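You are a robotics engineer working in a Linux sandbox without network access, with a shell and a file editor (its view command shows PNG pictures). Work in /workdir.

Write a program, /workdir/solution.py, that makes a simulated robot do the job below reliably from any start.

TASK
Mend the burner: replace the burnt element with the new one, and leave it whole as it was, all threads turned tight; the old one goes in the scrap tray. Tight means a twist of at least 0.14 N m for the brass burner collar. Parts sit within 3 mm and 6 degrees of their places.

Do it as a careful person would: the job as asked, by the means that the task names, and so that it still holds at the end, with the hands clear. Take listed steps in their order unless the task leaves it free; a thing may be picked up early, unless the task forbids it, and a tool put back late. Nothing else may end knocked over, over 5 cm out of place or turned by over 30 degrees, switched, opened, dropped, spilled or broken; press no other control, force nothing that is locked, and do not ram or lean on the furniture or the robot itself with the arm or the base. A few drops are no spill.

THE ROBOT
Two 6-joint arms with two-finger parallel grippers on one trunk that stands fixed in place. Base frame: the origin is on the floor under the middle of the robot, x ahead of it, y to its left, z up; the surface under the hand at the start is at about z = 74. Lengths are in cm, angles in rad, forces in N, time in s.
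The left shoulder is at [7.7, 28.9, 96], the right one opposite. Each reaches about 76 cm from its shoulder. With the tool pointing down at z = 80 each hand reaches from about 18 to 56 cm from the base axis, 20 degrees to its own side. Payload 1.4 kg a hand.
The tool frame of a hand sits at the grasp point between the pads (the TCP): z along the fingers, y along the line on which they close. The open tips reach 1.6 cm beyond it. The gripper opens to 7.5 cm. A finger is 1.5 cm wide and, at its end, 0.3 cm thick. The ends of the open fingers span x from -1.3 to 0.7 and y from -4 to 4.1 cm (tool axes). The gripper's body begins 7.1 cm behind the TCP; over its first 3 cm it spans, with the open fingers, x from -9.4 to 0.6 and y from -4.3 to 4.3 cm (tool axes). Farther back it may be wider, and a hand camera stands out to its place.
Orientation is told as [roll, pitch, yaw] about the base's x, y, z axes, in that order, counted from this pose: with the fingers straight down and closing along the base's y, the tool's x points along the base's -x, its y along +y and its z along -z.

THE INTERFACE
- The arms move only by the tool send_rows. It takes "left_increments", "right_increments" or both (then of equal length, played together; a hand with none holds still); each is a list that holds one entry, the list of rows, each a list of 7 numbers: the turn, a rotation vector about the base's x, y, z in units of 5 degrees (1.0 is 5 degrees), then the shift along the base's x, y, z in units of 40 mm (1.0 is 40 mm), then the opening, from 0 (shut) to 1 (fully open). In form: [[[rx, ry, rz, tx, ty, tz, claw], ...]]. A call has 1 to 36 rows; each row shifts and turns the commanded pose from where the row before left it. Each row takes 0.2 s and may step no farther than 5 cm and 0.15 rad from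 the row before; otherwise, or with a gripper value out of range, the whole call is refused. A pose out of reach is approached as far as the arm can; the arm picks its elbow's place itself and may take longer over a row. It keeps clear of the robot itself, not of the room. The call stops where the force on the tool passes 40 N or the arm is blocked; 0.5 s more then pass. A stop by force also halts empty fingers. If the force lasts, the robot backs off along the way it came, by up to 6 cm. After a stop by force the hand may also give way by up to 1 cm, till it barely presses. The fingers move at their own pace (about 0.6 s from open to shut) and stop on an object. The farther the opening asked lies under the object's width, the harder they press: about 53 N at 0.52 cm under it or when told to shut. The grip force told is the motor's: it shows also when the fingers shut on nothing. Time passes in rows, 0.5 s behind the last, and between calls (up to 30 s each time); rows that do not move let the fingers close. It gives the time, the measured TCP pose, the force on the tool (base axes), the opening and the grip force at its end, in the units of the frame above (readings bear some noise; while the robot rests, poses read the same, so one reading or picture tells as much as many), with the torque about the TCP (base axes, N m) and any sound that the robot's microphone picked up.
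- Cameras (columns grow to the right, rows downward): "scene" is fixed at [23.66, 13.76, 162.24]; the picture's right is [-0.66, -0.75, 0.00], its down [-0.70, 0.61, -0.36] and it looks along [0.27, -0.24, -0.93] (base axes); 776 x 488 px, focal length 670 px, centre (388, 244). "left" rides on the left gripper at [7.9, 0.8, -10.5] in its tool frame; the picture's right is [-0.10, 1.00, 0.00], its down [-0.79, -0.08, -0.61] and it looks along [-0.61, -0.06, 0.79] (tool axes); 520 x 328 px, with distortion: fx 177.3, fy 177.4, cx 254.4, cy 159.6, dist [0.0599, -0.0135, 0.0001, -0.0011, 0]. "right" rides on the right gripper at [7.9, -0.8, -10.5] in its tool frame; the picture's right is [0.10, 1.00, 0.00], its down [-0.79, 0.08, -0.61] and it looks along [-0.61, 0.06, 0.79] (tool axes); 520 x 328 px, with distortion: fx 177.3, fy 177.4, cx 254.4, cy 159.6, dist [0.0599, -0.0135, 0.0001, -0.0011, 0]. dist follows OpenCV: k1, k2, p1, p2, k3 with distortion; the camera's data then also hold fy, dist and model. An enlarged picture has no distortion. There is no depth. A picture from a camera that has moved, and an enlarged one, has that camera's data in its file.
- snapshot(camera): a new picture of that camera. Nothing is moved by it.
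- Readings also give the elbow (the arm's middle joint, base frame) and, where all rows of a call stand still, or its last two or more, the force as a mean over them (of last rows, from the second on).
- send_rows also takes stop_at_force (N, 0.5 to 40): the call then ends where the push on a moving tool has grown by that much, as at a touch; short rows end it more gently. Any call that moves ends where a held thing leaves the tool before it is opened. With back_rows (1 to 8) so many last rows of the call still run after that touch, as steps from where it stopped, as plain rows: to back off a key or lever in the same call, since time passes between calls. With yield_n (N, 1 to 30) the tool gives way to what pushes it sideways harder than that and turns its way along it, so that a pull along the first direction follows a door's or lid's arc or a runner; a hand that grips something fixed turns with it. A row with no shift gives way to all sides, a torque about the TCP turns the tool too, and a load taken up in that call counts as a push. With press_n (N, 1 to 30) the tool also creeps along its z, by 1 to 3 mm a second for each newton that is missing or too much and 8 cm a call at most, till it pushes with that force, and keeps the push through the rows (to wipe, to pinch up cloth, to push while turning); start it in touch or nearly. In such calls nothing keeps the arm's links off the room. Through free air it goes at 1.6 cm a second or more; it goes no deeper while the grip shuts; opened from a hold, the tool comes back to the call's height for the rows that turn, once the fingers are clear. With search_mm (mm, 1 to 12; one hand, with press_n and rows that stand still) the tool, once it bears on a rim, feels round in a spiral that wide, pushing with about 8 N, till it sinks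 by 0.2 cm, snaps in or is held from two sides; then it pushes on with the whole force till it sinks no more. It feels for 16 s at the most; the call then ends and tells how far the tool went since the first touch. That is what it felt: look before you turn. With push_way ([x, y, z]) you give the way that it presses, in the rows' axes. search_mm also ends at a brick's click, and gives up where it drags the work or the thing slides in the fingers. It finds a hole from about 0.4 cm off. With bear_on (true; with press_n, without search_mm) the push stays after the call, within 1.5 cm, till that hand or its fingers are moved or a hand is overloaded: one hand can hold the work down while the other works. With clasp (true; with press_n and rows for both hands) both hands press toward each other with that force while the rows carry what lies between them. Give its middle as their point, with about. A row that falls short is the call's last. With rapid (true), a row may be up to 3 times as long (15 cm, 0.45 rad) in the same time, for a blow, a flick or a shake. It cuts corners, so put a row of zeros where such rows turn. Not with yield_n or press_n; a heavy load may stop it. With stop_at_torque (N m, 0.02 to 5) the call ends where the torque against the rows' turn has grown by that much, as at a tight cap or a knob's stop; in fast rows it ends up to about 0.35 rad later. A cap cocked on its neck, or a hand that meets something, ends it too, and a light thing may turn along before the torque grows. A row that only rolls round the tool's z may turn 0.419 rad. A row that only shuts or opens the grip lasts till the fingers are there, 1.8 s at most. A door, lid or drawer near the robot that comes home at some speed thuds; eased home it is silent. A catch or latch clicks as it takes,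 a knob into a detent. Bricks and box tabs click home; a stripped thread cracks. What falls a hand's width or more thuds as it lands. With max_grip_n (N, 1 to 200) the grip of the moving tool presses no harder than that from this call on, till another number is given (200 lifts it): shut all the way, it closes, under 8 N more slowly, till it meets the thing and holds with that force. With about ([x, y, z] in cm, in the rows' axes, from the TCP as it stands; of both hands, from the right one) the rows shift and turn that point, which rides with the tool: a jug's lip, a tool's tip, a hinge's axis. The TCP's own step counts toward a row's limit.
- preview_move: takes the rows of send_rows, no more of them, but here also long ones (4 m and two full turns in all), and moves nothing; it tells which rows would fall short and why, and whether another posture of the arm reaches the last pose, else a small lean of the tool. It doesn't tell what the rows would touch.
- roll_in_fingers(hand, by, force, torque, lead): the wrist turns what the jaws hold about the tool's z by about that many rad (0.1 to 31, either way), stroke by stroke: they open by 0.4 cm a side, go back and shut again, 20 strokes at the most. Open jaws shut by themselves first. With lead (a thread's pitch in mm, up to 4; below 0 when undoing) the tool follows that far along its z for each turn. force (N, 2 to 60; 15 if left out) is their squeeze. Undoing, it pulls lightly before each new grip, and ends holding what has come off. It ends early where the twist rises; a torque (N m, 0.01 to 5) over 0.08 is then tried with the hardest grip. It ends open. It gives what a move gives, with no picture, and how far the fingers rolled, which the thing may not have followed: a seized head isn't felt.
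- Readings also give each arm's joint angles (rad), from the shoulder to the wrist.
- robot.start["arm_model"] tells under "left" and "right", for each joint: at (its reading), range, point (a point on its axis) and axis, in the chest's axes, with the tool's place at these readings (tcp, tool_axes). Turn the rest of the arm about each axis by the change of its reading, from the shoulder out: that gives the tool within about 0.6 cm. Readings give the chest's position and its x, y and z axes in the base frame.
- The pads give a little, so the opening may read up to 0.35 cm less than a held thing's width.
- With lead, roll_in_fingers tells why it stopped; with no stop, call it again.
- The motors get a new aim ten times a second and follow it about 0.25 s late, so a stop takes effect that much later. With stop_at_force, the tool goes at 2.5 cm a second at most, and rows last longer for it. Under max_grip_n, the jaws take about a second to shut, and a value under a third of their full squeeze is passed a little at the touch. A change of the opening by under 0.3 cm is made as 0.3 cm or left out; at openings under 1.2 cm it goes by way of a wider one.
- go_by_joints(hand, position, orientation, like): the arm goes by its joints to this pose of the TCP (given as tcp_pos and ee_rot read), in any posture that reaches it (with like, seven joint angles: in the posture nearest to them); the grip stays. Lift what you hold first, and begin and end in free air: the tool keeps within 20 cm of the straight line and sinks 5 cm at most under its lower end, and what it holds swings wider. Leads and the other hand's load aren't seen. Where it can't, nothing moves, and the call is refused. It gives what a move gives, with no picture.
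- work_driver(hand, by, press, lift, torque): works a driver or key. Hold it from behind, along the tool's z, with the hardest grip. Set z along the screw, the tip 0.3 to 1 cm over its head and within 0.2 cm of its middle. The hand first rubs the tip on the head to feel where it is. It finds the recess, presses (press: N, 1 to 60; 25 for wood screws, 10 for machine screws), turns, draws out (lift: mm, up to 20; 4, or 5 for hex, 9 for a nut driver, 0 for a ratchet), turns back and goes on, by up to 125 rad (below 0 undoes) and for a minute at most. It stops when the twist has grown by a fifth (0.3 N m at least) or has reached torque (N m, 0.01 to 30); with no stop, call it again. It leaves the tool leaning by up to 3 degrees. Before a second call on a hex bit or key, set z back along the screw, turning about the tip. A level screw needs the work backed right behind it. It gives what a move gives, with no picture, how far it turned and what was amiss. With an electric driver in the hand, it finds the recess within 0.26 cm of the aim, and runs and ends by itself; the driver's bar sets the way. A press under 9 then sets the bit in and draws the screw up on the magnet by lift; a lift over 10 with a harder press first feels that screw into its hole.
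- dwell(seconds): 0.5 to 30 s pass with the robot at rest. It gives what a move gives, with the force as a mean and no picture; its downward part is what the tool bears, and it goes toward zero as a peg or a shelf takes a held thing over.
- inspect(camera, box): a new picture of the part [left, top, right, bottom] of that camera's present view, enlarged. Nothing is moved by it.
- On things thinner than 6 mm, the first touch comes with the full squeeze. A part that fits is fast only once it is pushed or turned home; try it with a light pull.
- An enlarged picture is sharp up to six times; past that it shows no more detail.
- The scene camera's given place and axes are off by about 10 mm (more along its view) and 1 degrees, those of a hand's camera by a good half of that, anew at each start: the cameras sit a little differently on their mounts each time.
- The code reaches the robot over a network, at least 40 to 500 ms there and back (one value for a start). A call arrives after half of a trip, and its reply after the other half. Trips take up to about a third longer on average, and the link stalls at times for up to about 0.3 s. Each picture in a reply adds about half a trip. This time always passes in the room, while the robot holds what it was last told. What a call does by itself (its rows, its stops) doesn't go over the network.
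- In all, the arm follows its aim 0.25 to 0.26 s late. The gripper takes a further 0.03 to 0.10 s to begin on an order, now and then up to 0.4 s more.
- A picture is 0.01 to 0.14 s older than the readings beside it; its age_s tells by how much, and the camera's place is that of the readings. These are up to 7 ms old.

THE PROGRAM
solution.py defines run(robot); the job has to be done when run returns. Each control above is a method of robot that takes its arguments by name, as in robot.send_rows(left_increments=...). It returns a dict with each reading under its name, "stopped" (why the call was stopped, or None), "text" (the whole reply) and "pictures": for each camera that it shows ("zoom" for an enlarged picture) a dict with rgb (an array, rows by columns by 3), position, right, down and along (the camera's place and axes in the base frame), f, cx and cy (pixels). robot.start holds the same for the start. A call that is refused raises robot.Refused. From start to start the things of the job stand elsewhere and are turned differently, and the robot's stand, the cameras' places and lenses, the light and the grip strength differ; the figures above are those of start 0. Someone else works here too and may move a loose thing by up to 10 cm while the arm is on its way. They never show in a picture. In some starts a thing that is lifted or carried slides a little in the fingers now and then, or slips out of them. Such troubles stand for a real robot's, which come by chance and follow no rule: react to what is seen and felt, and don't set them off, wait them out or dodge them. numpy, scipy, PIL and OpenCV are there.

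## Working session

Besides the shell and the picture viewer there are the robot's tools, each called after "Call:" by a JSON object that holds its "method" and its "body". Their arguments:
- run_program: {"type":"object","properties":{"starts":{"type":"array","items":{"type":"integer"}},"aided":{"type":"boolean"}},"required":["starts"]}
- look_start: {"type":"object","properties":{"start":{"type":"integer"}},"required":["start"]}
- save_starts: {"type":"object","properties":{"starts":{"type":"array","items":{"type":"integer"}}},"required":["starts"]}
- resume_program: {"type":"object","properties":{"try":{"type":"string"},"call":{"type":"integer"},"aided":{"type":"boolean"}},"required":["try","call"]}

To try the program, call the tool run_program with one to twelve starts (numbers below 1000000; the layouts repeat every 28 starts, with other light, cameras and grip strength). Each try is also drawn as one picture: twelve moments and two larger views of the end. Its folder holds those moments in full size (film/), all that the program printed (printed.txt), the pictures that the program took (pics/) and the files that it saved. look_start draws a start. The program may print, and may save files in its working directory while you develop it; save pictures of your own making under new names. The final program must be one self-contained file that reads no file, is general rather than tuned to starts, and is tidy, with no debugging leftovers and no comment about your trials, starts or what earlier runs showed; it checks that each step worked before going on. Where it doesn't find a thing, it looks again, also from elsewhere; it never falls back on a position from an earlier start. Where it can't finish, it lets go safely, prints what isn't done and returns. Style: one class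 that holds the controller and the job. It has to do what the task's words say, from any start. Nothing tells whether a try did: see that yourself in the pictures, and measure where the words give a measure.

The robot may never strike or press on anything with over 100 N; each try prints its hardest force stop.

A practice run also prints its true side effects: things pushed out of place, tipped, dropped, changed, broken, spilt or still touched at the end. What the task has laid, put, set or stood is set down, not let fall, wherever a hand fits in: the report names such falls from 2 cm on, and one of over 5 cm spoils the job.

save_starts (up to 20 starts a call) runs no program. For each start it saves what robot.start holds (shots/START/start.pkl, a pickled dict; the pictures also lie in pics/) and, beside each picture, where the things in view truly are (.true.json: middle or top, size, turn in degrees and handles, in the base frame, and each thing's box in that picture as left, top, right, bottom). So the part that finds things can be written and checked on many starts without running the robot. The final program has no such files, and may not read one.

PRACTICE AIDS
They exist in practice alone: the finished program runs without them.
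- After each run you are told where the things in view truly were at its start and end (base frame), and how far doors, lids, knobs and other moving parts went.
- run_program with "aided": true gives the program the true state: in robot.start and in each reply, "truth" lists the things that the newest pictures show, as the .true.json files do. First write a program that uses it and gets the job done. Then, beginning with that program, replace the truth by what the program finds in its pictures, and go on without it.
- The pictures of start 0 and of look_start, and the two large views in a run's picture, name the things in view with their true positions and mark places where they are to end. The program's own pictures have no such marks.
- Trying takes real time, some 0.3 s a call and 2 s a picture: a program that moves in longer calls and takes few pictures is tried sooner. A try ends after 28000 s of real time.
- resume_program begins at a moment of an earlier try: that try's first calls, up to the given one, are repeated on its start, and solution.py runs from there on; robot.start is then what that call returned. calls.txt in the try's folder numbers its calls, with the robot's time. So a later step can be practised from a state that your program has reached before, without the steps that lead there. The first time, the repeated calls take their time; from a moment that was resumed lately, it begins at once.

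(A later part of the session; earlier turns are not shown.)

```bash
cd /workdir/src; cat c_ctl.py
```

```text
class Mender:
    """The controller and the job. Its methods act on self.hand, the hand that is at work."""

    def __init__(self, robot):
        self.robot = robot
        self.now = robot.start
        self.arms = robot.start["arm_model"]
        self.lenses = robot.start["pictures"]
        self.chest = pose(square_up(robot.start["chest axes"]), robot.start["chest position"])
        self.hand = "right"
        self.claw = {hand: 1.0 for hand in SIDE}
        self.errors = np.zeros(2 * len(ARM_SD))
        self.cov = np.diag(np.r_[ARM_SD, ARM_SD, np.ones(6)] ** 2)
        self.calibrated = set()
        self.place = {}  # poses of the things on the table
        self.stack = {name: up(PARTS[name].seat) for name in ("old", "guard", "collar", "dome")}  # in the burner
        self.whole = True  # no part of the burner has been moved yet
        self.load = None  # the part in the hand
        self.held = None  # its pose in the frame of the hand's camera
        self.lost = ["burner", "tray", "new"]  # what has to be looked for
        self.regrip = set()  # parts that have to be set down and taken anew before they go in
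        self.done = 0  # steps of the job
        self.sockets = 0.0  # the direction of the burner's two sockets
        self.room = np.zeros(GRID.shape[:2])  # the radius of bare table round each cell

    # ------------------------------------------------------------------------------------------ the arm

    def call(self, control, **arguments):
        reply = getattr(self.robot, control)(**arguments)
        if "clock" in reply:
            before = self.reading()
            self.now = reply
            self.forget(difference(self.reading(), before))
        return reply

    def read(self, name):
        return np.array(self.now[f"{self.hand}_{name}"], float)

    def reading(self):
        """The tool's pose as the motors tell it."""
        return pose(Rotation.from_euler("xyz", self.read("ee_rot")).as_matrix() @ attitude(0, 0), self.read("tcp_pos"))

    def shoulder(self, hand=None):
        return apply(self.chest, self.arms[hand or self.hand]["point"][0])

    def bearing(self, point, hand=None):
        way = point[..., :2] - self.shoulder(hand)[:2]
        return np.arctan2(way[..., 1], way[..., 0])

    def chain(self, hand, joints):
        """The joints' axes and pivots, and the tool's pose, for each row of joint angles."""
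        arm, frames, axes, pivots = self.arms[hand], np.tile(self.chest, (len(joints), 1, 1)), [], []
        for axis, pivot, angles in zip(arm["axis"], arm["point"], (joints - arm["at"]).T[..., None, None]):
            axes.append(frames[:, :3, :3] @ axis)
            pivots.append(frames[:, :3] @ (*pivot, 1))
            x, y, z = axis
            twist = np.array([(0, -z, y, 0), (z, 0, -x, 0), (-y, x, 0, 0), (0, 0, 0, 0)])
            twist[:, 3] = -twist[:, :3] @ pivot
            frames = frames @ (np.eye(4) + np.sin(angles) * twist + (1 - np.cos(angles)) * (twist @ twist))
        return np.stack(axes, 1), np.stack(pivots, 1), frames @ pose(square_up(arm["tool_axes"]), arm["tcp"])

    def solve(self, hand, targets):
        """Joint angles for tool poses, well inside their ranges, and whether they reach them."""
        low, high = np.array(self.arms[hand]["range"]).T
        margin, weight = np.array([0.1, 0.1, 0, 0.25, 0.05, 0.3, 0.15]), np.array([20, 20, 20, 1, 1, 1])
        joints = np.tile([0, 0.5, 0, 1.7, 0.5, 1.57, 0], (len(targets), 1))
        joints[:, 0] = self.bearing(targets[:, :3, 3], hand)
        for _ in range(20):
            axes, pivots, tools = self.chain(hand, joints)
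            miss = difference(targets, tools) * weight
            reached = norm(miss, axis=1) < 0.05
            if reached.all():
                break
            slope = np.dstack([axes, np.cross(axes, tools[:, None, :3, 3] - pivots)]) * weight
            step = np.linalg.solve(slope @ slope.swapaxes(1, 2) + 0.5 * np.eye(7), slope @ miss[..., None])[..., 0]
            step /= np.maximum(1, 2 * abs(step).max(1, keepdims=True))
            joints = np.clip(joints + step, low + margin, high - margin)
        return joints, reached

    def true_tool(self, joints, reading):
        """Where the tool truly is at a reading, and its twist for each of the arm's errors."""
        errors = self.errors[SLOT[self.hand]]
        (axes,), (pivots,), _ = self.chain(self.hand, joints[None])
        links = [((pivots[1] + pivots[3]) / 2, 1.2, 1), ((pivots[3] + pivots[4]) / 2, 1.0, 3),
                 ((pivots[4] + pivots[5]) / 2, 0.45, 4), (pivots[6], 0.4, 5),
                 ((2 * pivots[6] + reading[:3, 3]) / 3, 0.8, 6)]
        load = sum((np.arange(7) <= last) * (np.cross(middle - pivots, [0, 0, -0.098 * mass]) * axes).sum(1)
                   for middle, mass, last in links)
        factors = np.array([np.ones(7), load, joints - self.arms[self.hand]["at"], np.ones(7)])
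        bent = np.eye(4)
        for axis, pivot, angle in zip(axes, pivots, (factors * errors[JOINTS].reshape(4, 7)).sum(0)):
            bent = bent @ about(pivot, axis * angle)
        stand = pose(place=errors[STAND][3:]) @ about(pivots[0], errors[STAND][:3])
        tool = nudged(stand @ bent @ reading, errors[DRIFT])
        return tool, np.c_[np.tile(np.r_[axes.T, np.cross(pivots, axes).T], 4) * factors.ravel(),
                           twists(np.eye(3), pivots[0]), twists(np.eye(3), tool[:3, 3])]

    def tool(self):
        return self.true_tool(self.read("joint angles"), self.reading())[0]

    def mount(self):
        """The camera's pose in the tool's frame."""
        s = SIDE[self.hand]
        axes = square_up([(-0.1 * s, 1, 0), (-0.79, -0.08 * s, -0.61), (-0.61, -0.06 * s, 0.79)])
        return nudged(pose(axes, (7.9, 0.8 * s, -10.5)), self.errors[SLOT[self.hand]][MOUNT])

    def camera(self):
        return self.tool() @ self.mount()

    def as_read(self, targets):
        """The readings at which the tool truly is at these poses."""
        goals = np.array(targets)
        for _ in range(2):
            true = [self.true_tool(joints, goal)[0] for joints, goal in zip(self.solve(self.hand, goals)[0], goals)]
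            goals = goals @ inv(true) @ targets
        return goals

    def send(self, steps, **options):
        """Play steps of the tool and come to rest. False if a stop at a torque was asked for and came."""
        rows = [[*map(float, np.r_[np.degrees(step[:3]) / 5, step[3:] / 4]), self.claw[self.hand]]
                for step in np.vstack([*steps, np.zeros(6)])]
        for first in range(0, len(rows), 36):
            reply = self.call("send_rows", **{f"{self.hand}_increments": [rows[first:first + 36]]}, **options)
            self.check_hold()
            if reply["stopped"] and "stop_at_torque" in options:
                return False
            if reply["stopped"]:
                raise Mishap(f"the hand was stopped ({reply['stopped']})")
        return True

    def move(self, *targets, pace=2.5, swing=0.14, **options):
        """Take the tool through true poses, by at most pace cm and swing rad a row."""
        last, steps = self.reading(), []
        for goal in self.as_read(targets):
            way = difference(goal, last)
            count = int(max(norm(way[3:]) / pace, norm(way[:3]) / swing)) + 1
            steps += [way / count] * count
            last = goal
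        return self.send(steps, **options)

    def rise(self, height, pace=0.6):
        count = int(abs(height) / pace) + 1
        self.send([(0, 0, 0, 0, 0, height / count)] * count)

    def fingers(self, width, force=200):
        self.claw[self.hand] = float(np.clip(width / 7.5, 0, 1))
        self.send([np.zeros(6)], max_grip_n=force)

    def travel(self, target):
        """Go up, over what stands in the way along an arc round the shoulder, and down to a pose."""
        pivot = pose(place=(*self.shoulder()[:2], 0))
        start = self.tool()
        first, last = self.bearing(start[:3, 3]), self.bearing(target[:3, 3])
        near, far = spin(-first) @ inv(pivot) @ start, spin(-last) @ inv(pivot) @ target
        path = np.array([pivot @ spin(first + s * (last - first)) @ nudged(near, s * difference(far, near))
                         for s in np.linspace(0, 1, 3 + int(apart(start, target) / 4))])
        obstacles = self.obstacles()
        hang = 2
        if self.load:
            on_tool = inv(start) @ self.where(self.load)
            hang = max(frame[2, 3] - extent(self.load, frame @ on_tool)[0] for frame in path)
        below = (norm(obstacles[:, :2] - path[:, None, :2, 3], axis=2) < obstacles[:, 2] + 5.5).any(0)
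        path[:, 2, 3] = np.maximum(path[:, 2, 3], max([TABLE_Z + 2.3, *obstacles[below, 3]]) + hang + 1.5)
        while not self.is_clear(up(-1) @ path, obstacles).all():
            path[:, 2, 3] = np.maximum(path[:, 2, 3], path[:, 2, 3].min() + 1)
        self.move(*path, pace=2 if self.load else 3)
        if path[-1, 2, 3] > target[2, 3] + 1:
            self.move(target, pace=1.5)

    def view(self, point, heading=0.0, lean=0.2, back=8, height=26):
        """Go where the hand's camera looks down on a point. False if the arm has no such pose."""
        frame = pose(rot([0, 0, self.bearing(point)]), (*point[:2], TABLE_Z))
        options = np.array([frame @ pose(attitude(heading * share, lean), (shift - back, 0, height))
                            for share in (1, 0.5) for shift in (0, 4, -4, 8, -8, -14, -20)])
        options = options[self.can_reach(self.hand, options)]
        if len(options):
            self.travel(options[0])
        return len(options) > 0

    def withdraw(self):
        rest = pose(attitude(0, 0.3), (32, 34 * SIDE[self.hand], TABLE_Z + 30))
        if not alike(rest, self.tool(), 0.3, 5):
            self.travel(rest)

    def use(self, hand):
        """Put a hand to work, with the other one out of its way."""
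        if not self.load:
            self.hand, = set(SIDE) - {hand}
            self.withdraw()
            self.hand = hand
        if hand not in self.calibrated and "burner" not in self.lost:
            self.calibrate()

    # ------------------------------------------------------------------------------------------ calibration

    def forget(self, step):
        """What was learnt of play and drift holds only near the pose where it was seen."""
        way = norm(step[3:]) + 15 * norm(step[:3])
        keep, slot = np.ones(len(self.cov)), SLOT[self.hand]
        keep[slot][PLAY], keep[slot][DRIFT] = np.exp(-way / 0.3), np.exp(-way / 12)
        self.errors[slot] *= keep[slot]
        self.cov *= np.outer(keep, keep)
        self.cov[slot, slot] += np.diag((1 - keep[slot] ** 2) * ARM_SD ** 2)

    def expected(self, what):
        """The pose of the burner or the fingers in the camera's frame, and its slope to the filter's state."""
        tool, arm = self.true_tool(self.read("joint angles"), self.reading())
        camera = tool @ self.mount()
        thing = self.place[what] if what == "burner" else tool
        slope = np.zeros((6, len(self.cov)))
        slope[:, SLOT[self.hand]] = -np.c_[arm * (what == "burner"), twists(tool[:3, :3], camera[:3, 3])]
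        slope[3:] += np.cross(slope[:3].T, thing[:3, 3]).T
        slope[:, SLOT["burner"]] = np.eye(6) * (what == "burner")
        return inv(camera) @ thing, np.kron(np.eye(2), camera[:3, :3].T) @ slope

    def sight(self, pic, what, model):
        """Correct the filter by a picture of the burner or of the fingers. False if they are not seen."""
        guess, slope = self.expected(what)
        spread = slope @ self.cov @ slope.T + np.diag([0.001] * 3 + [0.01] * 3) ** 2
        share, seen, info = fit(pic, [guess], model, spread)
        if share < 0.45:
            return False
        for _ in range(2):
            step = self.cov @ slope.T @ np.linalg.solve(spread, difference(seen, self.expected(what)[0]))
            self.errors += step[:len(self.errors)]
            if "burner" in self.place:
                self.place["burner"] = nudged(self.place["burner"], step[SLOT["burner"]])
        self.cov -= self.cov @ slope.T @ np.linalg.solve(info @ spread + np.eye(6), info) @ slope @ self.cov
        self.cov = (self.cov + self.cov.T) / 2
        return True

    def assume_burner(self, frame):
        """Start the filter's burner afresh at a roughly known pose."""
        slot = SLOT["burner"]
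        self.place["burner"] = pose(rot([0, 0, yaw(frame)]), (*frame[:2, 3], TABLE_Z))
        self.cov[slot], self.cov[:, slot] = 0, 0
        self.cov[slot, slot] = np.diag([0.002, 0.002, 0.1, 2, 2, 0.03]) ** 2

    def calibrate(self):
        """Look at the fingers and at the burner from several postures."""
        views = [(7.5, 0, 0.4, 6, 21), (4.5, -1, 0.3, 0, 20), (2, 1, 0.3, 0, 20), (6, 0, 0.7, 6, 20),
                 (3, 0, 0.3, 0, 19)]
        for opening, *posture in views:
            self.claw[self.hand] = opening / 7.5
            if self.view(self.place["burner"][:3, 3], *posture):
                pic = self.shoot(self.tool()[:3, 3], 4.5)
                pic["hidden"][:] = False
                self.sight(pic, "fingers", finger_edges(pic, self.read("opening")))
                if not self.observe("burner") and not self.spot("burner", self.picture()):
                    self.lose("burner")
        self.calibrated.add(self.hand)

    # ------------------------------------------------------------------------------------------ looking

    def where(self, name):
        if name == self.load:
            return self.camera() @ self.held
        return self.place["burner"] @ self.stack[name] if name in self.stack else self.place[name]

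    def things(self):
        return [*self.place, *(self.stack if "burner" in self.place else []), *([self.load] if self.load else [])]

    def model(self, pic, name):
        """The edges of a thing, as far as the others leave them in sight. The burner, while whole, is one thing."""
        group = [name] + [part for part in self.stack if name == "burner" and self.whole]
        bodies = BODIES[name] + [body for part in group[1:] for body in placed(BODIES[part], self.stack[part])]
        others = [body for other in self.things() if other not in group + self.lost
                  for body in placed(BODIES[other], inv(pic["pose"]) @ self.where(other))]
        return solid_edges(pic, bodies, others, 0.2 if name in PARTS else 0.25)

    def shoot(self, point, half):
        """An enlarged picture from the hand of what lies within half cm of a point."""
        lens = self.lenses[self.hand]
        size = np.array(lens["rgb"].shape[1::-1])
        local = apply(inv(self.camera()), point)
        flat = np.clip(local[:2] / max(local[2], 3), -1.4, 1.4)
        bulge = np.polyval([lens["dist"][1], lens["dist"][0], 1], flat @ flat)
        span = size * np.clip(half / max(local[2], 3) * lens["f"] / size[1], 1 / 12, 0.498)
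        middle = np.clip(flat * bulge * lens["f"] + (lens["cx"], lens["cy"]), span, size - span)
        return self.picture([int(value) for value in (*(middle - span), *(middle + span))])

    def picture(self, box=None):
        """The hand camera's view or a part of it, with the camera's true pose and a mask of the hand."""
        box = box or [0, 0, *self.lenses[self.hand]["rgb"].shape[1::-1]]
        pic = dict(self.call("inspect", camera=self.hand, box=box)["pictures"]["zoom"], pose=self.camera(), maps={})
        pic["soft"] = cv2.GaussianBlur(pic["rgb"].astype(np.float32), (0, 0), 0.7)
        finger = np.array([(0.7, 0, 1.6), (0.7, 0.3, 1.6), (-0.8, 0, 1.6), (0.7, 2.7, -6), (0.7, 0, -6),
                           (-5, 0, -2.4), (-8, 0, -6)]) + (0, self.read("opening") / 2, 0)
        hidden = np.zeros(pic["rgb"].shape[:2], np.uint8)
        for corners in (finger, finger * (1, -1, 1), list(product((0.7, -9), (5, -5), (-5.8, -13)))):
            pixels = to_pixels(pic, apply(inv(self.mount()), corners))
            cv2.fillConvexPoly(hidden, cv2.convexHull(pixels.astype(np.int32)), 1)
        pic["hidden"] = cv2.dilate(hidden, None, iterations=int(pic["f"] * 0.012) + 1) > 0
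        return pic

    def measure(self, pic, name, guesses, doubt, axes=np.eye(3)):
        """A thing's pose and the share of its edges seen. The guesses may be off by doubt, in turn and shift."""
        axes = np.kron(np.eye(2), pic["pose"][:3, :3].T @ axes)
        share, seen, _ = fit(pic, inv(pic["pose"]) @ guesses, self.model(pic, name), axes * np.square(doubt) @ axes.T)
        return pic["pose"] @ seen, share

    def record(self, name, frame):
        if name == self.load:
            self.held = inv(self.camera()) @ frame
        elif name in self.stack:
            self.stack[name] = inv(self.place["burner"]) @ frame
        else:
            self.place[name] = frame if name in PARTS else pose(rot([0, 0, yaw(frame)]), (*frame[:2, 3], TABLE_Z))

    def observe(self, name):
        """Measure anew where a thing is, from where the hand stands. False if it is not about there."""
        if name == "burner":
            return self.observe_burner()
        frame, axes = self.where(name), np.eye(3)
        pic = self.shoot(middle_of(name, frame), LOOKS[name].radius + (1.5 if name == self.load else 2))
        if name == self.load:
            axes, pads = self.tool()[:3, :3], apply(self.tool(), (0, 0, 1))
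            swung = [about(pads, axes[:, 1] * angle) @ frame for angle in np.arange(-0.9, 1, 0.15)]
            trials = [([frame], (0.04, 0.05, 0.04, 0.15, 0.15, 0.15)), (swung, (0.1, 0.1, 0.1, 0.6, 0.3, 0.6))]
        elif name in self.stack:
            trials = [([frame], (0.03, 0.03, 0.001, 0.08, 0.08, 0.4))]
        else:
            trials = [([frame], (0.02, 0.02, 0.1, 1, 1, 0.3))]
        best, most = None, 0.5
        for guesses, doubt in trials:
            seen, share = self.measure(pic, name, guesses, doubt, axes)
            if share > most:
                best, most = seen, share + 0.05
            if share > 0.72:
                break
        if best is not None:
            self.record(name, best)
        return best is not None

    def observe_burner(self):
        top, slope = self.stack_top(), self.expected("burner")[1][3:5]
        unsure = np.sqrt(np.trace(slope @ self.cov @ slope.T))
        pic = self.shoot(apply(self.place["burner"], (0, 0, top / 2)), 3 + top / 2 + unsure)
        for doubt in (0.03, 1.5):
            self.cov[SLOT["burner"], SLOT["burner"]] += np.diag([0, 0, doubt / 10, doubt, doubt, 0]) ** 2
            if self.sight(pic, "burner", self.model(pic, "burner")):
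                if not self.stack:
                    self.find_sockets(pic)
                return True
        return False

    def find_sockets(self, pic):
        """Tell by their darkness along which side of the bare burner its two sockets lie."""
        frame = inv(self.camera()) @ self.place["burner"]
        points = [apply(frame @ spin(quarter * np.pi / 2), (PIN_OFFSET, 0, 6.15)) for quarter in range(4)]
        pixels = to_pixels(pic, np.reshape(points, (2, 2, 3)))
        light = tone(sample(cv2.erode(pic["soft"], None), pixels))[..., 0].max(0)
        if in_view(pic, pixels).all() and np.ptp(light) > 0.3:
            self.sockets = light.argmin() * np.pi / 2

    def find_pins(self):
        """Turn the new element's pose about its axis till its pins lie where brass shows."""
        pic = self.shoot(self.where("new")[:3, 3], 2.5)
        frame = inv(pic["pose"]) @ self.where("new")
        pixels = to_pixels(pic, apply(frame, (0, 0, 0.5)) + np.mgrid[-1.5:1.5:60j, -1.5:1.5:60j, 0:1].T[0])
        warmth = tone(sample(pic["soft"], pixels))[..., 1:].sum(2).ravel()
        brass = np.clip((warmth - np.median(warmth)) / 0.6, 0, 1) - 0.5
        rays = to_rays(pic, pixels.reshape(-1, 2))
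        body = cast([("new", frame)], rays)[0]

        def agreement(angle):
            pins = [("pin", frame @ spin(angle) @ pose(place=(s * PIN_OFFSET, 0, 0))) for s in (1, -1)]
            return brass[cast(pins, rays)[0] < body].sum()
        self.record("new", self.where("new") @ spin(max(np.radians(np.arange(-90, 90, 1.5)), key=agreement)))

    def lose(self, name):
        self.lost.append(name)
        raise Mishap(f"the {title(name)} is not where it was")

    def locate(self, name):
        """Measure anew where a thing is that has to be there."""
        name = "burner" if name in self.stack else name
        if not self.observe(name):
            self.lose(name)

    def spot(self, name, wide, keenness=4):
        """Take a close look at whatever resembles a thing in a wide picture. True if the thing is among it."""
        look, last = LOOKS[name], self.place.get(name)
        score = likeness(wide, name, self.room)
        score[np.min([norm(GRID - self.shoulder(hand), axis=2) for hand in SIDE], axis=0) > 73] = 0
        if last is not None:
            score *= 0.3 + np.exp(-(norm(GRID[..., :2] - last[:2, 3], axis=2) / 15) ** 2)
        doubt = (0.06, 0.06, 0.15, 2.5, 2.5, 1.5) if name == "burner" else (0.04, 0.04, 0.2, 1.5, 1.5, 0.4)
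        best, most = None, 0.5
        for cell in islice(peaks_of(score, 2 * look.radius, 0.01), keenness):
            pic = self.shoot(GRID[cell] + (0, 0, look.height), 2 * look.radius + 2)
            for poses in resting_poses(name):
                frame, share = self.measure(pic, name, pose(place=GRID[cell]) @ poses, doubt)
                if share > most and not self.is_another(name, frame):
                    best, most = frame, share
                if most > 0.72:
                    return self.accept(name, best, sure=tilt(best) < 0.2)
        return best is not None and self.accept(name, best, sure=False)

    def is_another(self, name, frame):
        """Whether another part is known to be where this one seems to be."""
        return any(norm(middle_of(name, frame) - middle_of(other, self.where(other))) < 1.5
                   for other in self.things() if name in PARTS and other in PARTS and other not in self.lost)

    def accept(self, name, frame, sure):
        """Note a thing as found. Unless that is sure, it also has to show from another side."""
        if name == "burner":
            self.assume_burner(frame)
            return self.observe(name)
        before = self.place.pop(name, None)
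        self.record(name, frame)
        if sure or self.view(frame[:3, 3], -0.5, 0.4, 3, 16) and self.observe(name):
            return True
        del self.place[name]
        if before is not None:
            self.place[name] = before
        return False

    def find(self, name):
        """Look for a lost thing: round its last place, then from elsewhere, with either hand, and more keenly."""
        hands = [self.hand] if self.load else sorted(SIDE, key=lambda hand: hand != self.hand)
        last = [self.place[name][:2, 3]] if name in self.place else []
        rounds = [(4, [(39, 16), (37, 38), (52, 30), (39, -4)]), (10, [(50, 10), (32, 26), (46, 46), (32, 0)])]
        for (keenness, points), hand in product(rounds, hands):
            self.use(hand)
            for point in [*last, *np.multiply(points, (1, SIDE[hand]))]:
                if self.view(point, height=16 if self.load else 26) and self.spot(name, self.map_table(), keenness):
                    return self.lost.remove(name)
        raise Stuck(f"the {title(name)} is nowhere to be seen")

    def map_table(self):
        """Take a wide picture, and note the bare table that it shows."""
        wide = self.picture()
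        if "burner" not in self.lost:
            self.room = np.maximum(self.room, bare_table(wide, self.place["burner"]))
        return wide
```

```bash
cd /workdir/src; head -c 29000 d_job.py
```

```text
    # ------------------------------------------------------------------------------------------ planning

    def stack_top(self, without=None):
        return max([6.2] + [extent(name, at)[1] for name, at in self.stack.items() if name != without])

    def obstacles(self, without=None):
        """Upright cylinders round the known things: x, y, radius and top."""
        burner = self.place.get("burner")
        steps = [] if burner is None else [(7.8, 1.7), (5.2, 5), (3, self.stack_top(without))]
        found = [(*burner[:2, 3], radius, TABLE_Z + top) for radius, top in steps]
        found += [(*middle_of(name, frame)[:2], 7.5 if name == "tray" else 3.2, extent(name, frame)[1])
                  for name, frame in self.place.items() if name not in ("burner", without)]
        return np.reshape(found, (-1, 4))

    def is_clear(self, tools, obstacles):
        """At which poses the hand keeps off the table and, behind its finger tips, off the obstacles."""
        points, room = carried(tools, HULL[:, :3]), HULL[:, 3:]
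        inside = norm(points[:, :, None, :2] - obstacles[:, :2], axis=3) < obstacles[:, 2] + room
        floor = np.where(inside, obstacles[:, 3], 0).max(2, keepdims=True, initial=TABLE_Z)
        tips = carried(tools, list(product((0.7, -0.8), (3, -3), [1.6])))
        return (points[..., 2:] - room > floor).all((1, 2)) & (tips[..., 2] > TABLE_Z + 0.15).all(1)

    def can_reach(self, hand, tools):
        """Which poses the arm reaches without meeting the robot's trunk."""
        points = carried(tools, HULL[:, :3])
        able = ~((points[..., 0] - HULL[:, 3] < 17.5) & (abs(points[..., 1]) < 43)).any(1)
        able &= norm(tools[:, :3, 3] - self.shoulder(hand), axis=1) < 74
        if able.any():
            able[able] = self.solve(hand, tools[able])[1]
        return able

    def can_work(self, hand, tools, name):
        """At which poses the hand can take or leave a part, coming from above."""
        able = self.is_clear(tools, self.obstacles(without=name))
        for height in (0, 6):
            able[able] = self.can_reach(hand, up(height) @ tools[able])
        return able

    def awkwardness(self, hand, tools, sideways=False):
        """The cost of tool poses: for a turned or rolled wrist, and for coming low over what is not bare table."""
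        heading = np.arctan2(-tools[:, 0, 1], tools[:, 1, 1]) - self.bearing(tools[:, :3, 3], hand)
        turn, roll = np.arccos(np.cos(heading)), abs(tools[:, 2, 1])
        points = carried(tools, [(0, 3.7, 1.6), (0, -3.7, 1.6), HULL[0, :3]])
        cells = np.clip((points[..., :2] - GRID[0, 0, :2]) / CELL, 0, np.array(self.room.shape) - 1).astype(int)
        unknown = (self.room[cells[..., 0], cells[..., 1]] < (0.5, 0.5, 3)) & (points[..., 2] < TABLE_Z + np.r_[3, 3, 10])
        cost = 0.3 * (turn - 1.5 * sideways) ** 2 + 4 * roll ** 2 + 0.15 * unknown.sum(1)
        return np.where((turn < 1.6) & (roll < 0.35) & (tools[:, 2, 2] < -0.25), cost, np.inf)

    def reluctance(self, hand, point):
        """The cost of working at a point with this hand."""
        stretch = max(norm(point[:2] - self.shoulder(hand)[:2]) - 48, 0)
        return 0.5 * (hand != self.hand) + 0.7 * (hand not in self.calibrated) + 0.1 * stretch

    def grips(self, hand, name):
        """The tool's poses on a part by which the hand can take it, or holds it, with their costs."""
        frame = self.where(name)
        if name == self.load:
            return (inv(frame) @ self.tool())[None], np.zeros(1)
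        upright = tilt(frame) < 0.2
        first = self.bearing(frame[:3, 3], hand) - yaw(frame) if upright else np.arctan2(frame[2, 1], frame[2, 0])
        best = PARTS[name].lean
        choices = [(first + step * np.pi / 12, lean) for step in range(24) for lean in best + 0.125 * np.arange(-30, 30)
                   if (0 <= lean < 1.1 if upright else abs(lean) < np.pi)]
        grips = np.array([grip_on(name, *choice) for choice in choices])
        costs = self.awkwardness(hand, frame @ grips) + 4 * np.minimum((np.array(choices)[:, 1] - best) ** 2, 0.5)
        if hand == self.hand:
            costs -= 1.5 * alike(frame @ grips, self.tool(), 0.06, 0.7)
        able = np.isfinite(costs)
        able[able] = self.can_work(hand, frame @ grips[able], name)
        return grips[able], costs[able] + self.reluctance(hand, frame[:3, 3])

    def spots(self, hand, name, shared):
        """The best places on the bare table for a part, with their costs; if shared, near both hands."""
        room = self.room.copy()
        for x, y, radius, _ in self.obstacles(without=name):
            room = np.minimum(room, norm(GRID[..., :2] - (x, y), axis=2) - min(radius + 1.3, 7))
        reach = {side: norm(GRID[..., :2] - self.shoulder(side)[:2], axis=2) for side in SIDE}
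        cost = 0.05 * norm(GRID - self.place["burner"][:3, 3], axis=2) + 0.5 * np.maximum(5.5 - room, 0) ** 2
        for side in SIDE if shared else [hand]:
            cost += 0.15 * np.maximum(abs(reach[side] - 41) - 8, 0)
        if name != "new" and "new" in self.place:
            cost += 0.3 * np.maximum(14 - norm(GRID - self.place["new"][:3, 3], axis=2), 0)
        cost[(room < 3.7) | (GRID[..., 0] < 26) | (GRID[..., 1] * SIDE[hand] < -18)] = np.inf
        return [(cost[cell], pose(place=GRID[cell])) for cell in islice(peaks_of(-cost, 5, -20), 6)]

    def goals(self, hand, name, support, shared):
        """The poses on a support that a part may be given, with their costs."""
        turns = np.arange(24) * np.pi / 12
        if support == "burner":
            seat = up(PARTS[name].seat + THREAD * (name == "collar"))
            if name == "new":
                return [(0, seat @ spin(self.sockets + turn)) for turn in (0, np.pi)]
            return [(0.8 * (turn > 0 and name != "collar"), seat @ spin(turn)) for turn in turns]
        if support == "tray":
            places = [(0.3 * np.hypot(x, y), pose(place=(x, y, 0.4))) for x, y in product((0, 2, -2), (0, 1.2, -1.2))]
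        else:
            places = self.spots(hand, name, shared)
        sockets = yaw(self.place["burner"]) + self.sockets
        return [(cost + (name == "new") * abs(np.sin(turn - sockets)), place @ spin(turn))
                for cost, place in places for turn in turns]

    def plan_with(self, hand, name, grips, support, slant, shared):
        """The cheapest plan to leave a part on a support, slanted about the line on which the fingers close."""
        (grips, grip_costs), goals = grips, self.goals(hand, name, support, shared)
        if not len(grips) or not goals:
            return None
        base = self.place.get(support, up(0))
        slants = np.array([lying(name, slant * grip[:3, 1]) if slant else up(0) for grip in grips])
        poses = np.array([goal for _, goal in goals])[:, None] @ slants
        tools = (base @ poses @ grips).reshape(-1, 4, 4)
        costs = np.add.outer([cost for cost, _ in goals], grip_costs).ravel()
        costs += self.awkwardness(hand, tools, sideways=support == "table" and abs(slant) > 1)
        order = np.argsort(costs)[:np.isfinite(costs).sum()]
        for first in range(0, len(order), 300):
            batch = order[first:first + 300]
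            for best in batch[self.can_work(hand, tools[batch], name)]:
                return Plan(costs[best], hand, grips[best % len(grips)], support, poses.reshape(-1, 4, 4)[best])
        return None

    def plan(self, name, support):
        """How to get a part onto a support or, failing that, how to put it on the table for a better grip."""
        grips = {hand: self.grips(hand, name) for hand in ([self.hand] if self.load else SIDE)}
        rights = PARTS[name].rights
        for slant in (0, rights / 2, rights, np.pi / 2):
            for onto in dict.fromkeys((support, "table")):
                if onto == "burner" and (slant or name in self.regrip):
                    continue
                plans = [self.plan_with(hand, name, grips[hand], onto, signed, onto != support)
                         for hand in grips for signed in {slant, -slant}]
                if any(plans):
                    return min(filter(None, plans), key=lambda plan: plan.cost)
        raise Stuck(f"no hand can bring the {title(name)} to the {support}")

    # ------------------------------------------------------------------------------------------ moving parts

    def check_hold(self):
        """Notice a part that has left the fingers."""
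        name = self.load
        if name and self.read("opening") < 0.5 * PARTS[name].width:
            self.place[name], self.load = self.where(name), None
            self.lost.append(name)
            raise Mishap(f"the {title(name)} slipped out of the fingers")

    def approach(self, name, grip):
        """Bring the open fingers down round a part, and centre them on it by sight."""
        above = extent(name, up(0))[1] - PARTS[name].band[0] + 0.8
        self.claw[self.hand] = min((PARTS[name].width + 1.7) / 7.5, 1.0)
        self.travel(up(above + 2.5) @ self.where(name) @ grip)
        self.locate(name)
        self.move(up(above) @ self.where(name) @ grip, self.where(name) @ grip, pace=0.8)
        for slack in (1, 1, 1.3, 1.7, 2.5):
            self.locate(name)
            miss = (inv(self.where(name) @ grip) @ self.tool())[:3, 3]
            if abs(miss[1]) < slack * (0.07 if name == "new" else 0.12) and norm(miss) < slack * 0.22:
                return
            self.move(self.where(name) @ grip, pace=0.5)
        raise Mishap(f"the fingers do not get round the {title(name)}")

    def take(self, name, support):
        """Pick a part up, by a grip that suits where it is to go."""
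        if tilt(self.where(name)) > 1:
            self.regrip.add(name)
        for again in (False, True, True):
            plan = self.plan(name, support)
            if again and plan.hand == self.hand and alike(self.where(name) @ plan.grip, self.tool(), 0.06, 0.7):
                break
            if again:
                self.rise(3)
            self.use(plan.hand)
            self.approach(name, plan.grip)
            if name != "new" or tilt(self.where(name)) > 0.2:
                break
            self.find_pins()
        self.fingers(0, PARTS[name].force)
        if abs(self.read("opening") - PARTS[name].width) > 0.5:
            raise Mishap(f"the fingers did not close on the {title(name)}")
        frame, seated = self.where(name), name in self.stack
        (self.stack if seated else self.place).pop(name)
        self.load, self.whole = name, False
        self.record(name, frame)
        if name == "collar" and seated:
            self.try_pull(frame)
        self.rise(2 + seated * PARTS[name].entry - (self.where(name)[2, 3] - frame[2, 3]))
        self.check_load()

    def try_pull(self, frame):
        """Pull too lightly to lift the burner, and leave the collar on it if a thread still holds it."""
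        self.rise(1.2)
        if self.where("collar")[2, 3] < frame[2, 3] + 0.3:
            self.load, self.stack["collar"] = None, inv(self.place["burner"]) @ frame
            raise Mishap("the collar is not free yet")

    def check_load(self):
        """See how the part lies in the fingers now."""
        if not self.observe(self.load):
            self.regrip.add(self.load)

    def carrying(self, frame):
        """The tool's pose that gives its load this pose."""
        return frame @ inv(self.where(self.load)) @ self.tool()

    def lower(self, depth):
        """Go down by about this much, till the soft arm lags because its load bears on something."""
        aim = self.tool()[2, 3]
        count = int(depth / 1.3) + 1
        for step in [(depth + 0.3) / count] * count + [0.4] * 4:
            self.rise(-step, pace=0.3)
            aim -= step
            if self.tool()[2, 3] > aim + 0.5:
                break

    def wiggle(self):
        """Feel round with the load, under the push that is on it."""
        phase = np.linspace(0, 6 * np.pi, 34)
        size = np.sin(phase / 6)[:, None] ** 2 * (0, 0, 0.15, 0.6, 0.6, -0.3)
        path = size * np.c_[phase, phase, np.sin(1.6 * phase), np.cos(phase), np.sin(phase), np.ones_like(phase)]
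        self.send(np.diff(path, axis=0))

    def seat(self, goal):
        """Centre the load over the burner by sight, and slide it home."""
        name = self.load
        entry = PARTS[name].entry
        for height, tolerance in ((1, 0), (0.4, 0.08), (0.4, 0.08), (0.4, 0.1), (0.4, 0.12)):
            self.move(self.carrying(up(entry + height) @ self.place["burner"] @ goal), pace=0.6)
            self.locate("burner")
            self.check_load()
            if apart(self.where(name), self.place["burner"]) < tolerance:
                break
        for wiggles in (False, True):
            if wiggles:
                self.wiggle()
                self.rise(0.4)
            self.lower(max((inv(self.place["burner"] @ goal) @ self.where(name))[2, 3], 0))
            self.locate("burner")
            self.observe(name)
            if self.is_home(name, inv(self.place["burner"]) @ self.where(name)):
                return
        raise Mishap(f"the {title(name)} did not go home")

    def is_home(self, name, frame):
        """Whether a part with this pose in the burner is on its seat, or the collar on its thread."""
        highest = PARTS[name].seat + 0.25 + THREAD * (name == "collar")
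        return frame[2, 3] < highest and norm(frame[:2, 3]) < 0.45 and tilt(frame) < 0.09

    def set_down(self, goal):
        """Stand the load on the table or in the tray."""
        self.move(self.carrying(up(0.6) @ goal), pace=0.6)
        self.lower(0.6)
        if extent(self.load, self.where(self.load))[0] > extent(self.load, goal)[0] + 0.9:
            self.room = np.minimum(self.room, np.maximum(norm(GRID[..., :2] - goal[:2, 3], axis=2) - 3, 0))
            raise Mishap(f"something lies where the {title(self.load)} was to go")

    def release(self, support):
        """Let go of the load, draw the fingers up, and see that it stays."""
        name, frame = self.load, self.where(self.load)
        self.load = None
        self.regrip.discard(name)
        (self.stack if support == "burner" else self.place)[name] = None
        self.record(name, frame)
        self.fingers(PARTS[name].width + 1.7)
        self.rise(extent(name, up(0))[1] - PARTS[name].band[0] + 2.5, pace=0.8)
        if support == "burner":
            self.locate("burner")
        if not self.observe(name):
            self.stack.pop(name, None)
            self.place[name] = frame
            self.lose(name)

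    def put(self, support):
        """Carry the load to a support, or to the table if it needs another grip, and leave it there."""
        name = self.load
        for again in (False, True, True):
            plan = self.plan(name, support)
            height = 2.5 + PARTS[name].entry * (plan.support == "burner")
            above = self.carrying(up(height) @ self.place.get(plan.support, up(0)) @ plan.goal)
            if again and alike(above, self.tool(), 0.15, 1.8):
                break
            self.travel(above)
            self.check_load()
            if plan.support != "table":
                self.locate(plan.support)
        if plan.support == "burner":
            self.seat(plan.goal)
        else:
            self.set_down(self.place.get(plan.support, up(0)) @ plan.goal)
        self.release(plan.support)

    def is_on(self, name, support):
        if support == "burner":
            return name in self.stack and self.is_home(name, self.stack[name])
        if name not in self.place or name in self.lost:
            return False
        if support == "tray":
            return (abs(middle_of(name, inv(self.place["tray"]) @ self.place[name])) < (4.5, 3.6, 2.8)).all()
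        return apart(self.place[name], self.place["burner"]) > 8

    def bring(self, name, support):
        """Get a part one stage nearer to its support. True once it is there."""
        if not self.is_on(name, support):
            if name == "collar" and name in self.stack:
                self.unscrew()
            if not self.load:
                self.take(name, support)
            self.put(support)
        return self.is_on(name, support)

    # ------------------------------------------------------------------------------------------ the thread

    def collar_grip(self, heading, lean, hand=None):
        """The tool's pose on the collar, at a heading counted from the arm's own."""
        foot = apply(self.place["burner"], (0, 0, self.stack["collar"][2, 3]))
        return pose(place=foot) @ grip_on("collar", self.bearing(foot, hand) + heading, lean)

    def reach_for_collar(self, way):
        """Put the best hand round the collar. Gives its lean, and its headings through a stroke in this way."""
        headings, options = 0.13 * np.arange(-12, 13), []
        for hand, lean in product(SIDE, (0.1, 0.25, 0.4, 0.55, 0.7)):
            able = self.can_work(hand, np.array([self.collar_grip(h, lean, hand) for h in headings]), "collar")
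            cost = self.reluctance(hand, self.place["burner"][:3, 3]) + 3 * abs(lean - PARTS["collar"].lean)
            options += [(cost - 0.15 * count + 0.02 * abs(2 * first + count - len(headings)), hand, lean, first, count)
                        for count in range(6, 20) for first in range(len(headings) - count + 1)
                        if able[first:first + count].all()]
        if not options:
            raise Stuck("no hand can turn the collar")
        _, hand, lean, first, count = min(options)
        headings = headings[first:first + count][::way]
        self.use(hand)
        self.approach("collar", inv(self.where("collar")) @ self.collar_grip(headings[0], lean))
        return lean, headings

    def stroke(self, angles, press, **options):
        """Grip the collar and turn it through these angles, pushing down. False if its twist stopped the hand."""
        self.fingers(0, PARTS["collar"].force)
        axis, tool = self.place["burner"][:3, 3], self.tool()
        return self.move(*[up(PITCH * angle / (2 * np.pi) - press) @ about(axis, (0, 0, angle)) @ tool
                           for angle in angles], swing=0.148, **options)

    def swing_back(self, lean, heading):
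        """Open the fingers and take them round the collar to a heading. Gives the collar's height over its seat."""
        self.fingers(7.5)
        turn = difference(self.tool(), self.collar_grip(heading, lean))[2]
        self.move(*[self.collar_grip(heading + left, lean)
                    for left in np.linspace(turn, 0, int(abs(turn) / 0.4) + 2)[1:]], swing=0.148)
        self.cov[SLOT["burner"], SLOT["burner"]] += np.diag([0, 0, 0.03, 0.1, 0.1, 0]) ** 2
        self.locate("burner")
        if not self.observe("collar"):
            raise Mishap("the collar is not seen on the burner")
        for _ in range(3):
            if not alike(self.collar_grip(heading, lean), self.tool(), 0.035, 0.35):
                self.move(self.collar_grip(heading, lean))
        return self.stack["collar"][2, 3] - PARTS["collar"].seat

    def unscrew(self):
        """Turn the collar up its thread and a third of a turn beyond, at first holding the burner down by it."""
        lean, headings = self.reach_for_collar(1)
        height, beyond = self.stack["collar"][2, 3] - PARTS["collar"].seat, 0
        for _ in range(int(32 / np.ptp(headings))):
            self.stroke(headings[1:] - headings[0], 0.8 * (height < 0.05))
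            beyond += np.ptp(headings) * (height > THREAD - 0.06)
            height = self.swing_back(lean, headings.mean() if beyond > 2.1 else headings[0])
            if beyond > 2.1:
                return self.rise(5, pace=0.8)
        raise Mishap("the collar does not come up its thread")

    def tighten(self):
        """Screw the collar down till it stops. True once it is on its seat and bears the twist."""
        lean, headings = self.reach_for_collar(-1)
        at_stop = False
        for _ in range(int(40 / np.ptp(headings))):
            if at_stop and self.twist_home():
                height = self.swing_back(lean, headings.mean())
                self.rise(5, pace=0.8)
                return height < 0.2
            ran_free = at_stop or self.stroke(headings[1:] - headings[0], 0.5, stop_at_torque=0.17)
            at_stop = self.swing_back(lean, headings[0]) < 0.2 and not ran_free
        raise Mishap("the collar does not go down its thread")

    def twist_home(self):
        """Turn the collar slowly to its stop, holding the burner down by it, and measure the twist there."""
        self.stroke(-0.04 * np.arange(18), 1.2, stop_at_torque=TIGHT)
        for _ in range(6):
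            self.send([(0, 0, -0.04, 0, 0, -0.15)])
            twist = [self.read("moment")[2]] + [self.call("dwell", seconds=0.5)[f"{self.hand}_moment"][2]]
            if np.mean(twist) > TIGHT + 0.1:
                break
        return np.mean(twist) > TIGHT

    # ------------------------------------------------------------------------------------------ the job

    def survey(self):
        """Map the bare table on both sides of the burner."""
        burner = self.place["burner"][:3, 3]
        for side in (-12, 12):
            if self.view(burner + rot([0, 0, self.bearing(burner)]) @ (-4, side, 0)):
                self.map_table()
        return True

    def back_off(self):
        """Get the hand clear after a mishap."""
        if not self.load:
            self.fingers(min(self.read("opening") + 1.7, 7.5) if self.claw[self.hand] == 0 else self.read("opening"))
        if self.tool()[2, 3] < TABLE_Z + 20:
            self.rise(PARTS[self.load].entry + 2.5 if self.load else 6)

    def achieve(self, step, *arguments):
        """Repeat a step till it tells that it is done, finding lost things and getting over mishaps."""
        mishaps, shaken = 0, False
        for _ in range(10):
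            try:
                if shaken:
                    self.back_off()
                shaken = False
                while self.lost:
                    self.find("burner" if "burner" in self.lost else self.lost[0])
                if step(*arguments):
                    return
            except Mishap as mishap:
                print(f"Trying again: {mishap}.")
                mishaps, shaken = mishaps + 1, True
                if self.load and mishaps % 3 == 0:
                    self.regrip.add(self.load)
        raise Stuck("a step failed again and again")

    def let_go(self):
        """Set down what the hand still holds, and take the hand away."""
        for _ in range(3):
            with suppress(Mishap, Stuck, self.robot.Refused):
                if self.load:
                    self.put("table")
                self.back_off()
                self.withdraw()
                return

    def mend(self):
        steps = [("look the table over", self.survey),
                 ("take off the dome", self.bring, "dome", "table"),
                 ("unscrew the collar", self.bring, "collar", "table"),
                 ("take out the guard ring and the dish", self.bring, "guard", "table"),
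                 ("put the burnt element in the scrap tray", self.bring, "old", "tray"),
                 ("plug in the new element", self.bring, "new", "burner"),
                 ("put back the guard ring and the dish", self.bring, "guard", "burner"),
                 ("put on the collar", self.bring, "collar", "burner"),
                 ("tighten the collar", self.tighten),
                 ("put on the dome", self.bring, "dome", "burner")]
        try:
            for _, *step in steps[self.done:]:
                self.achieve(*step)
                self.done += 1
            print("The burner is mended.")
        except (Stuck, self.robot.Refused) as trouble:
            print(f"Giving up: {trouble}. Not done: {'; '.join(step[0] for step in steps[self.done:])}.")
        finally:
            self.let_go()


def run(robot):
    Mender(robot).mend()
```

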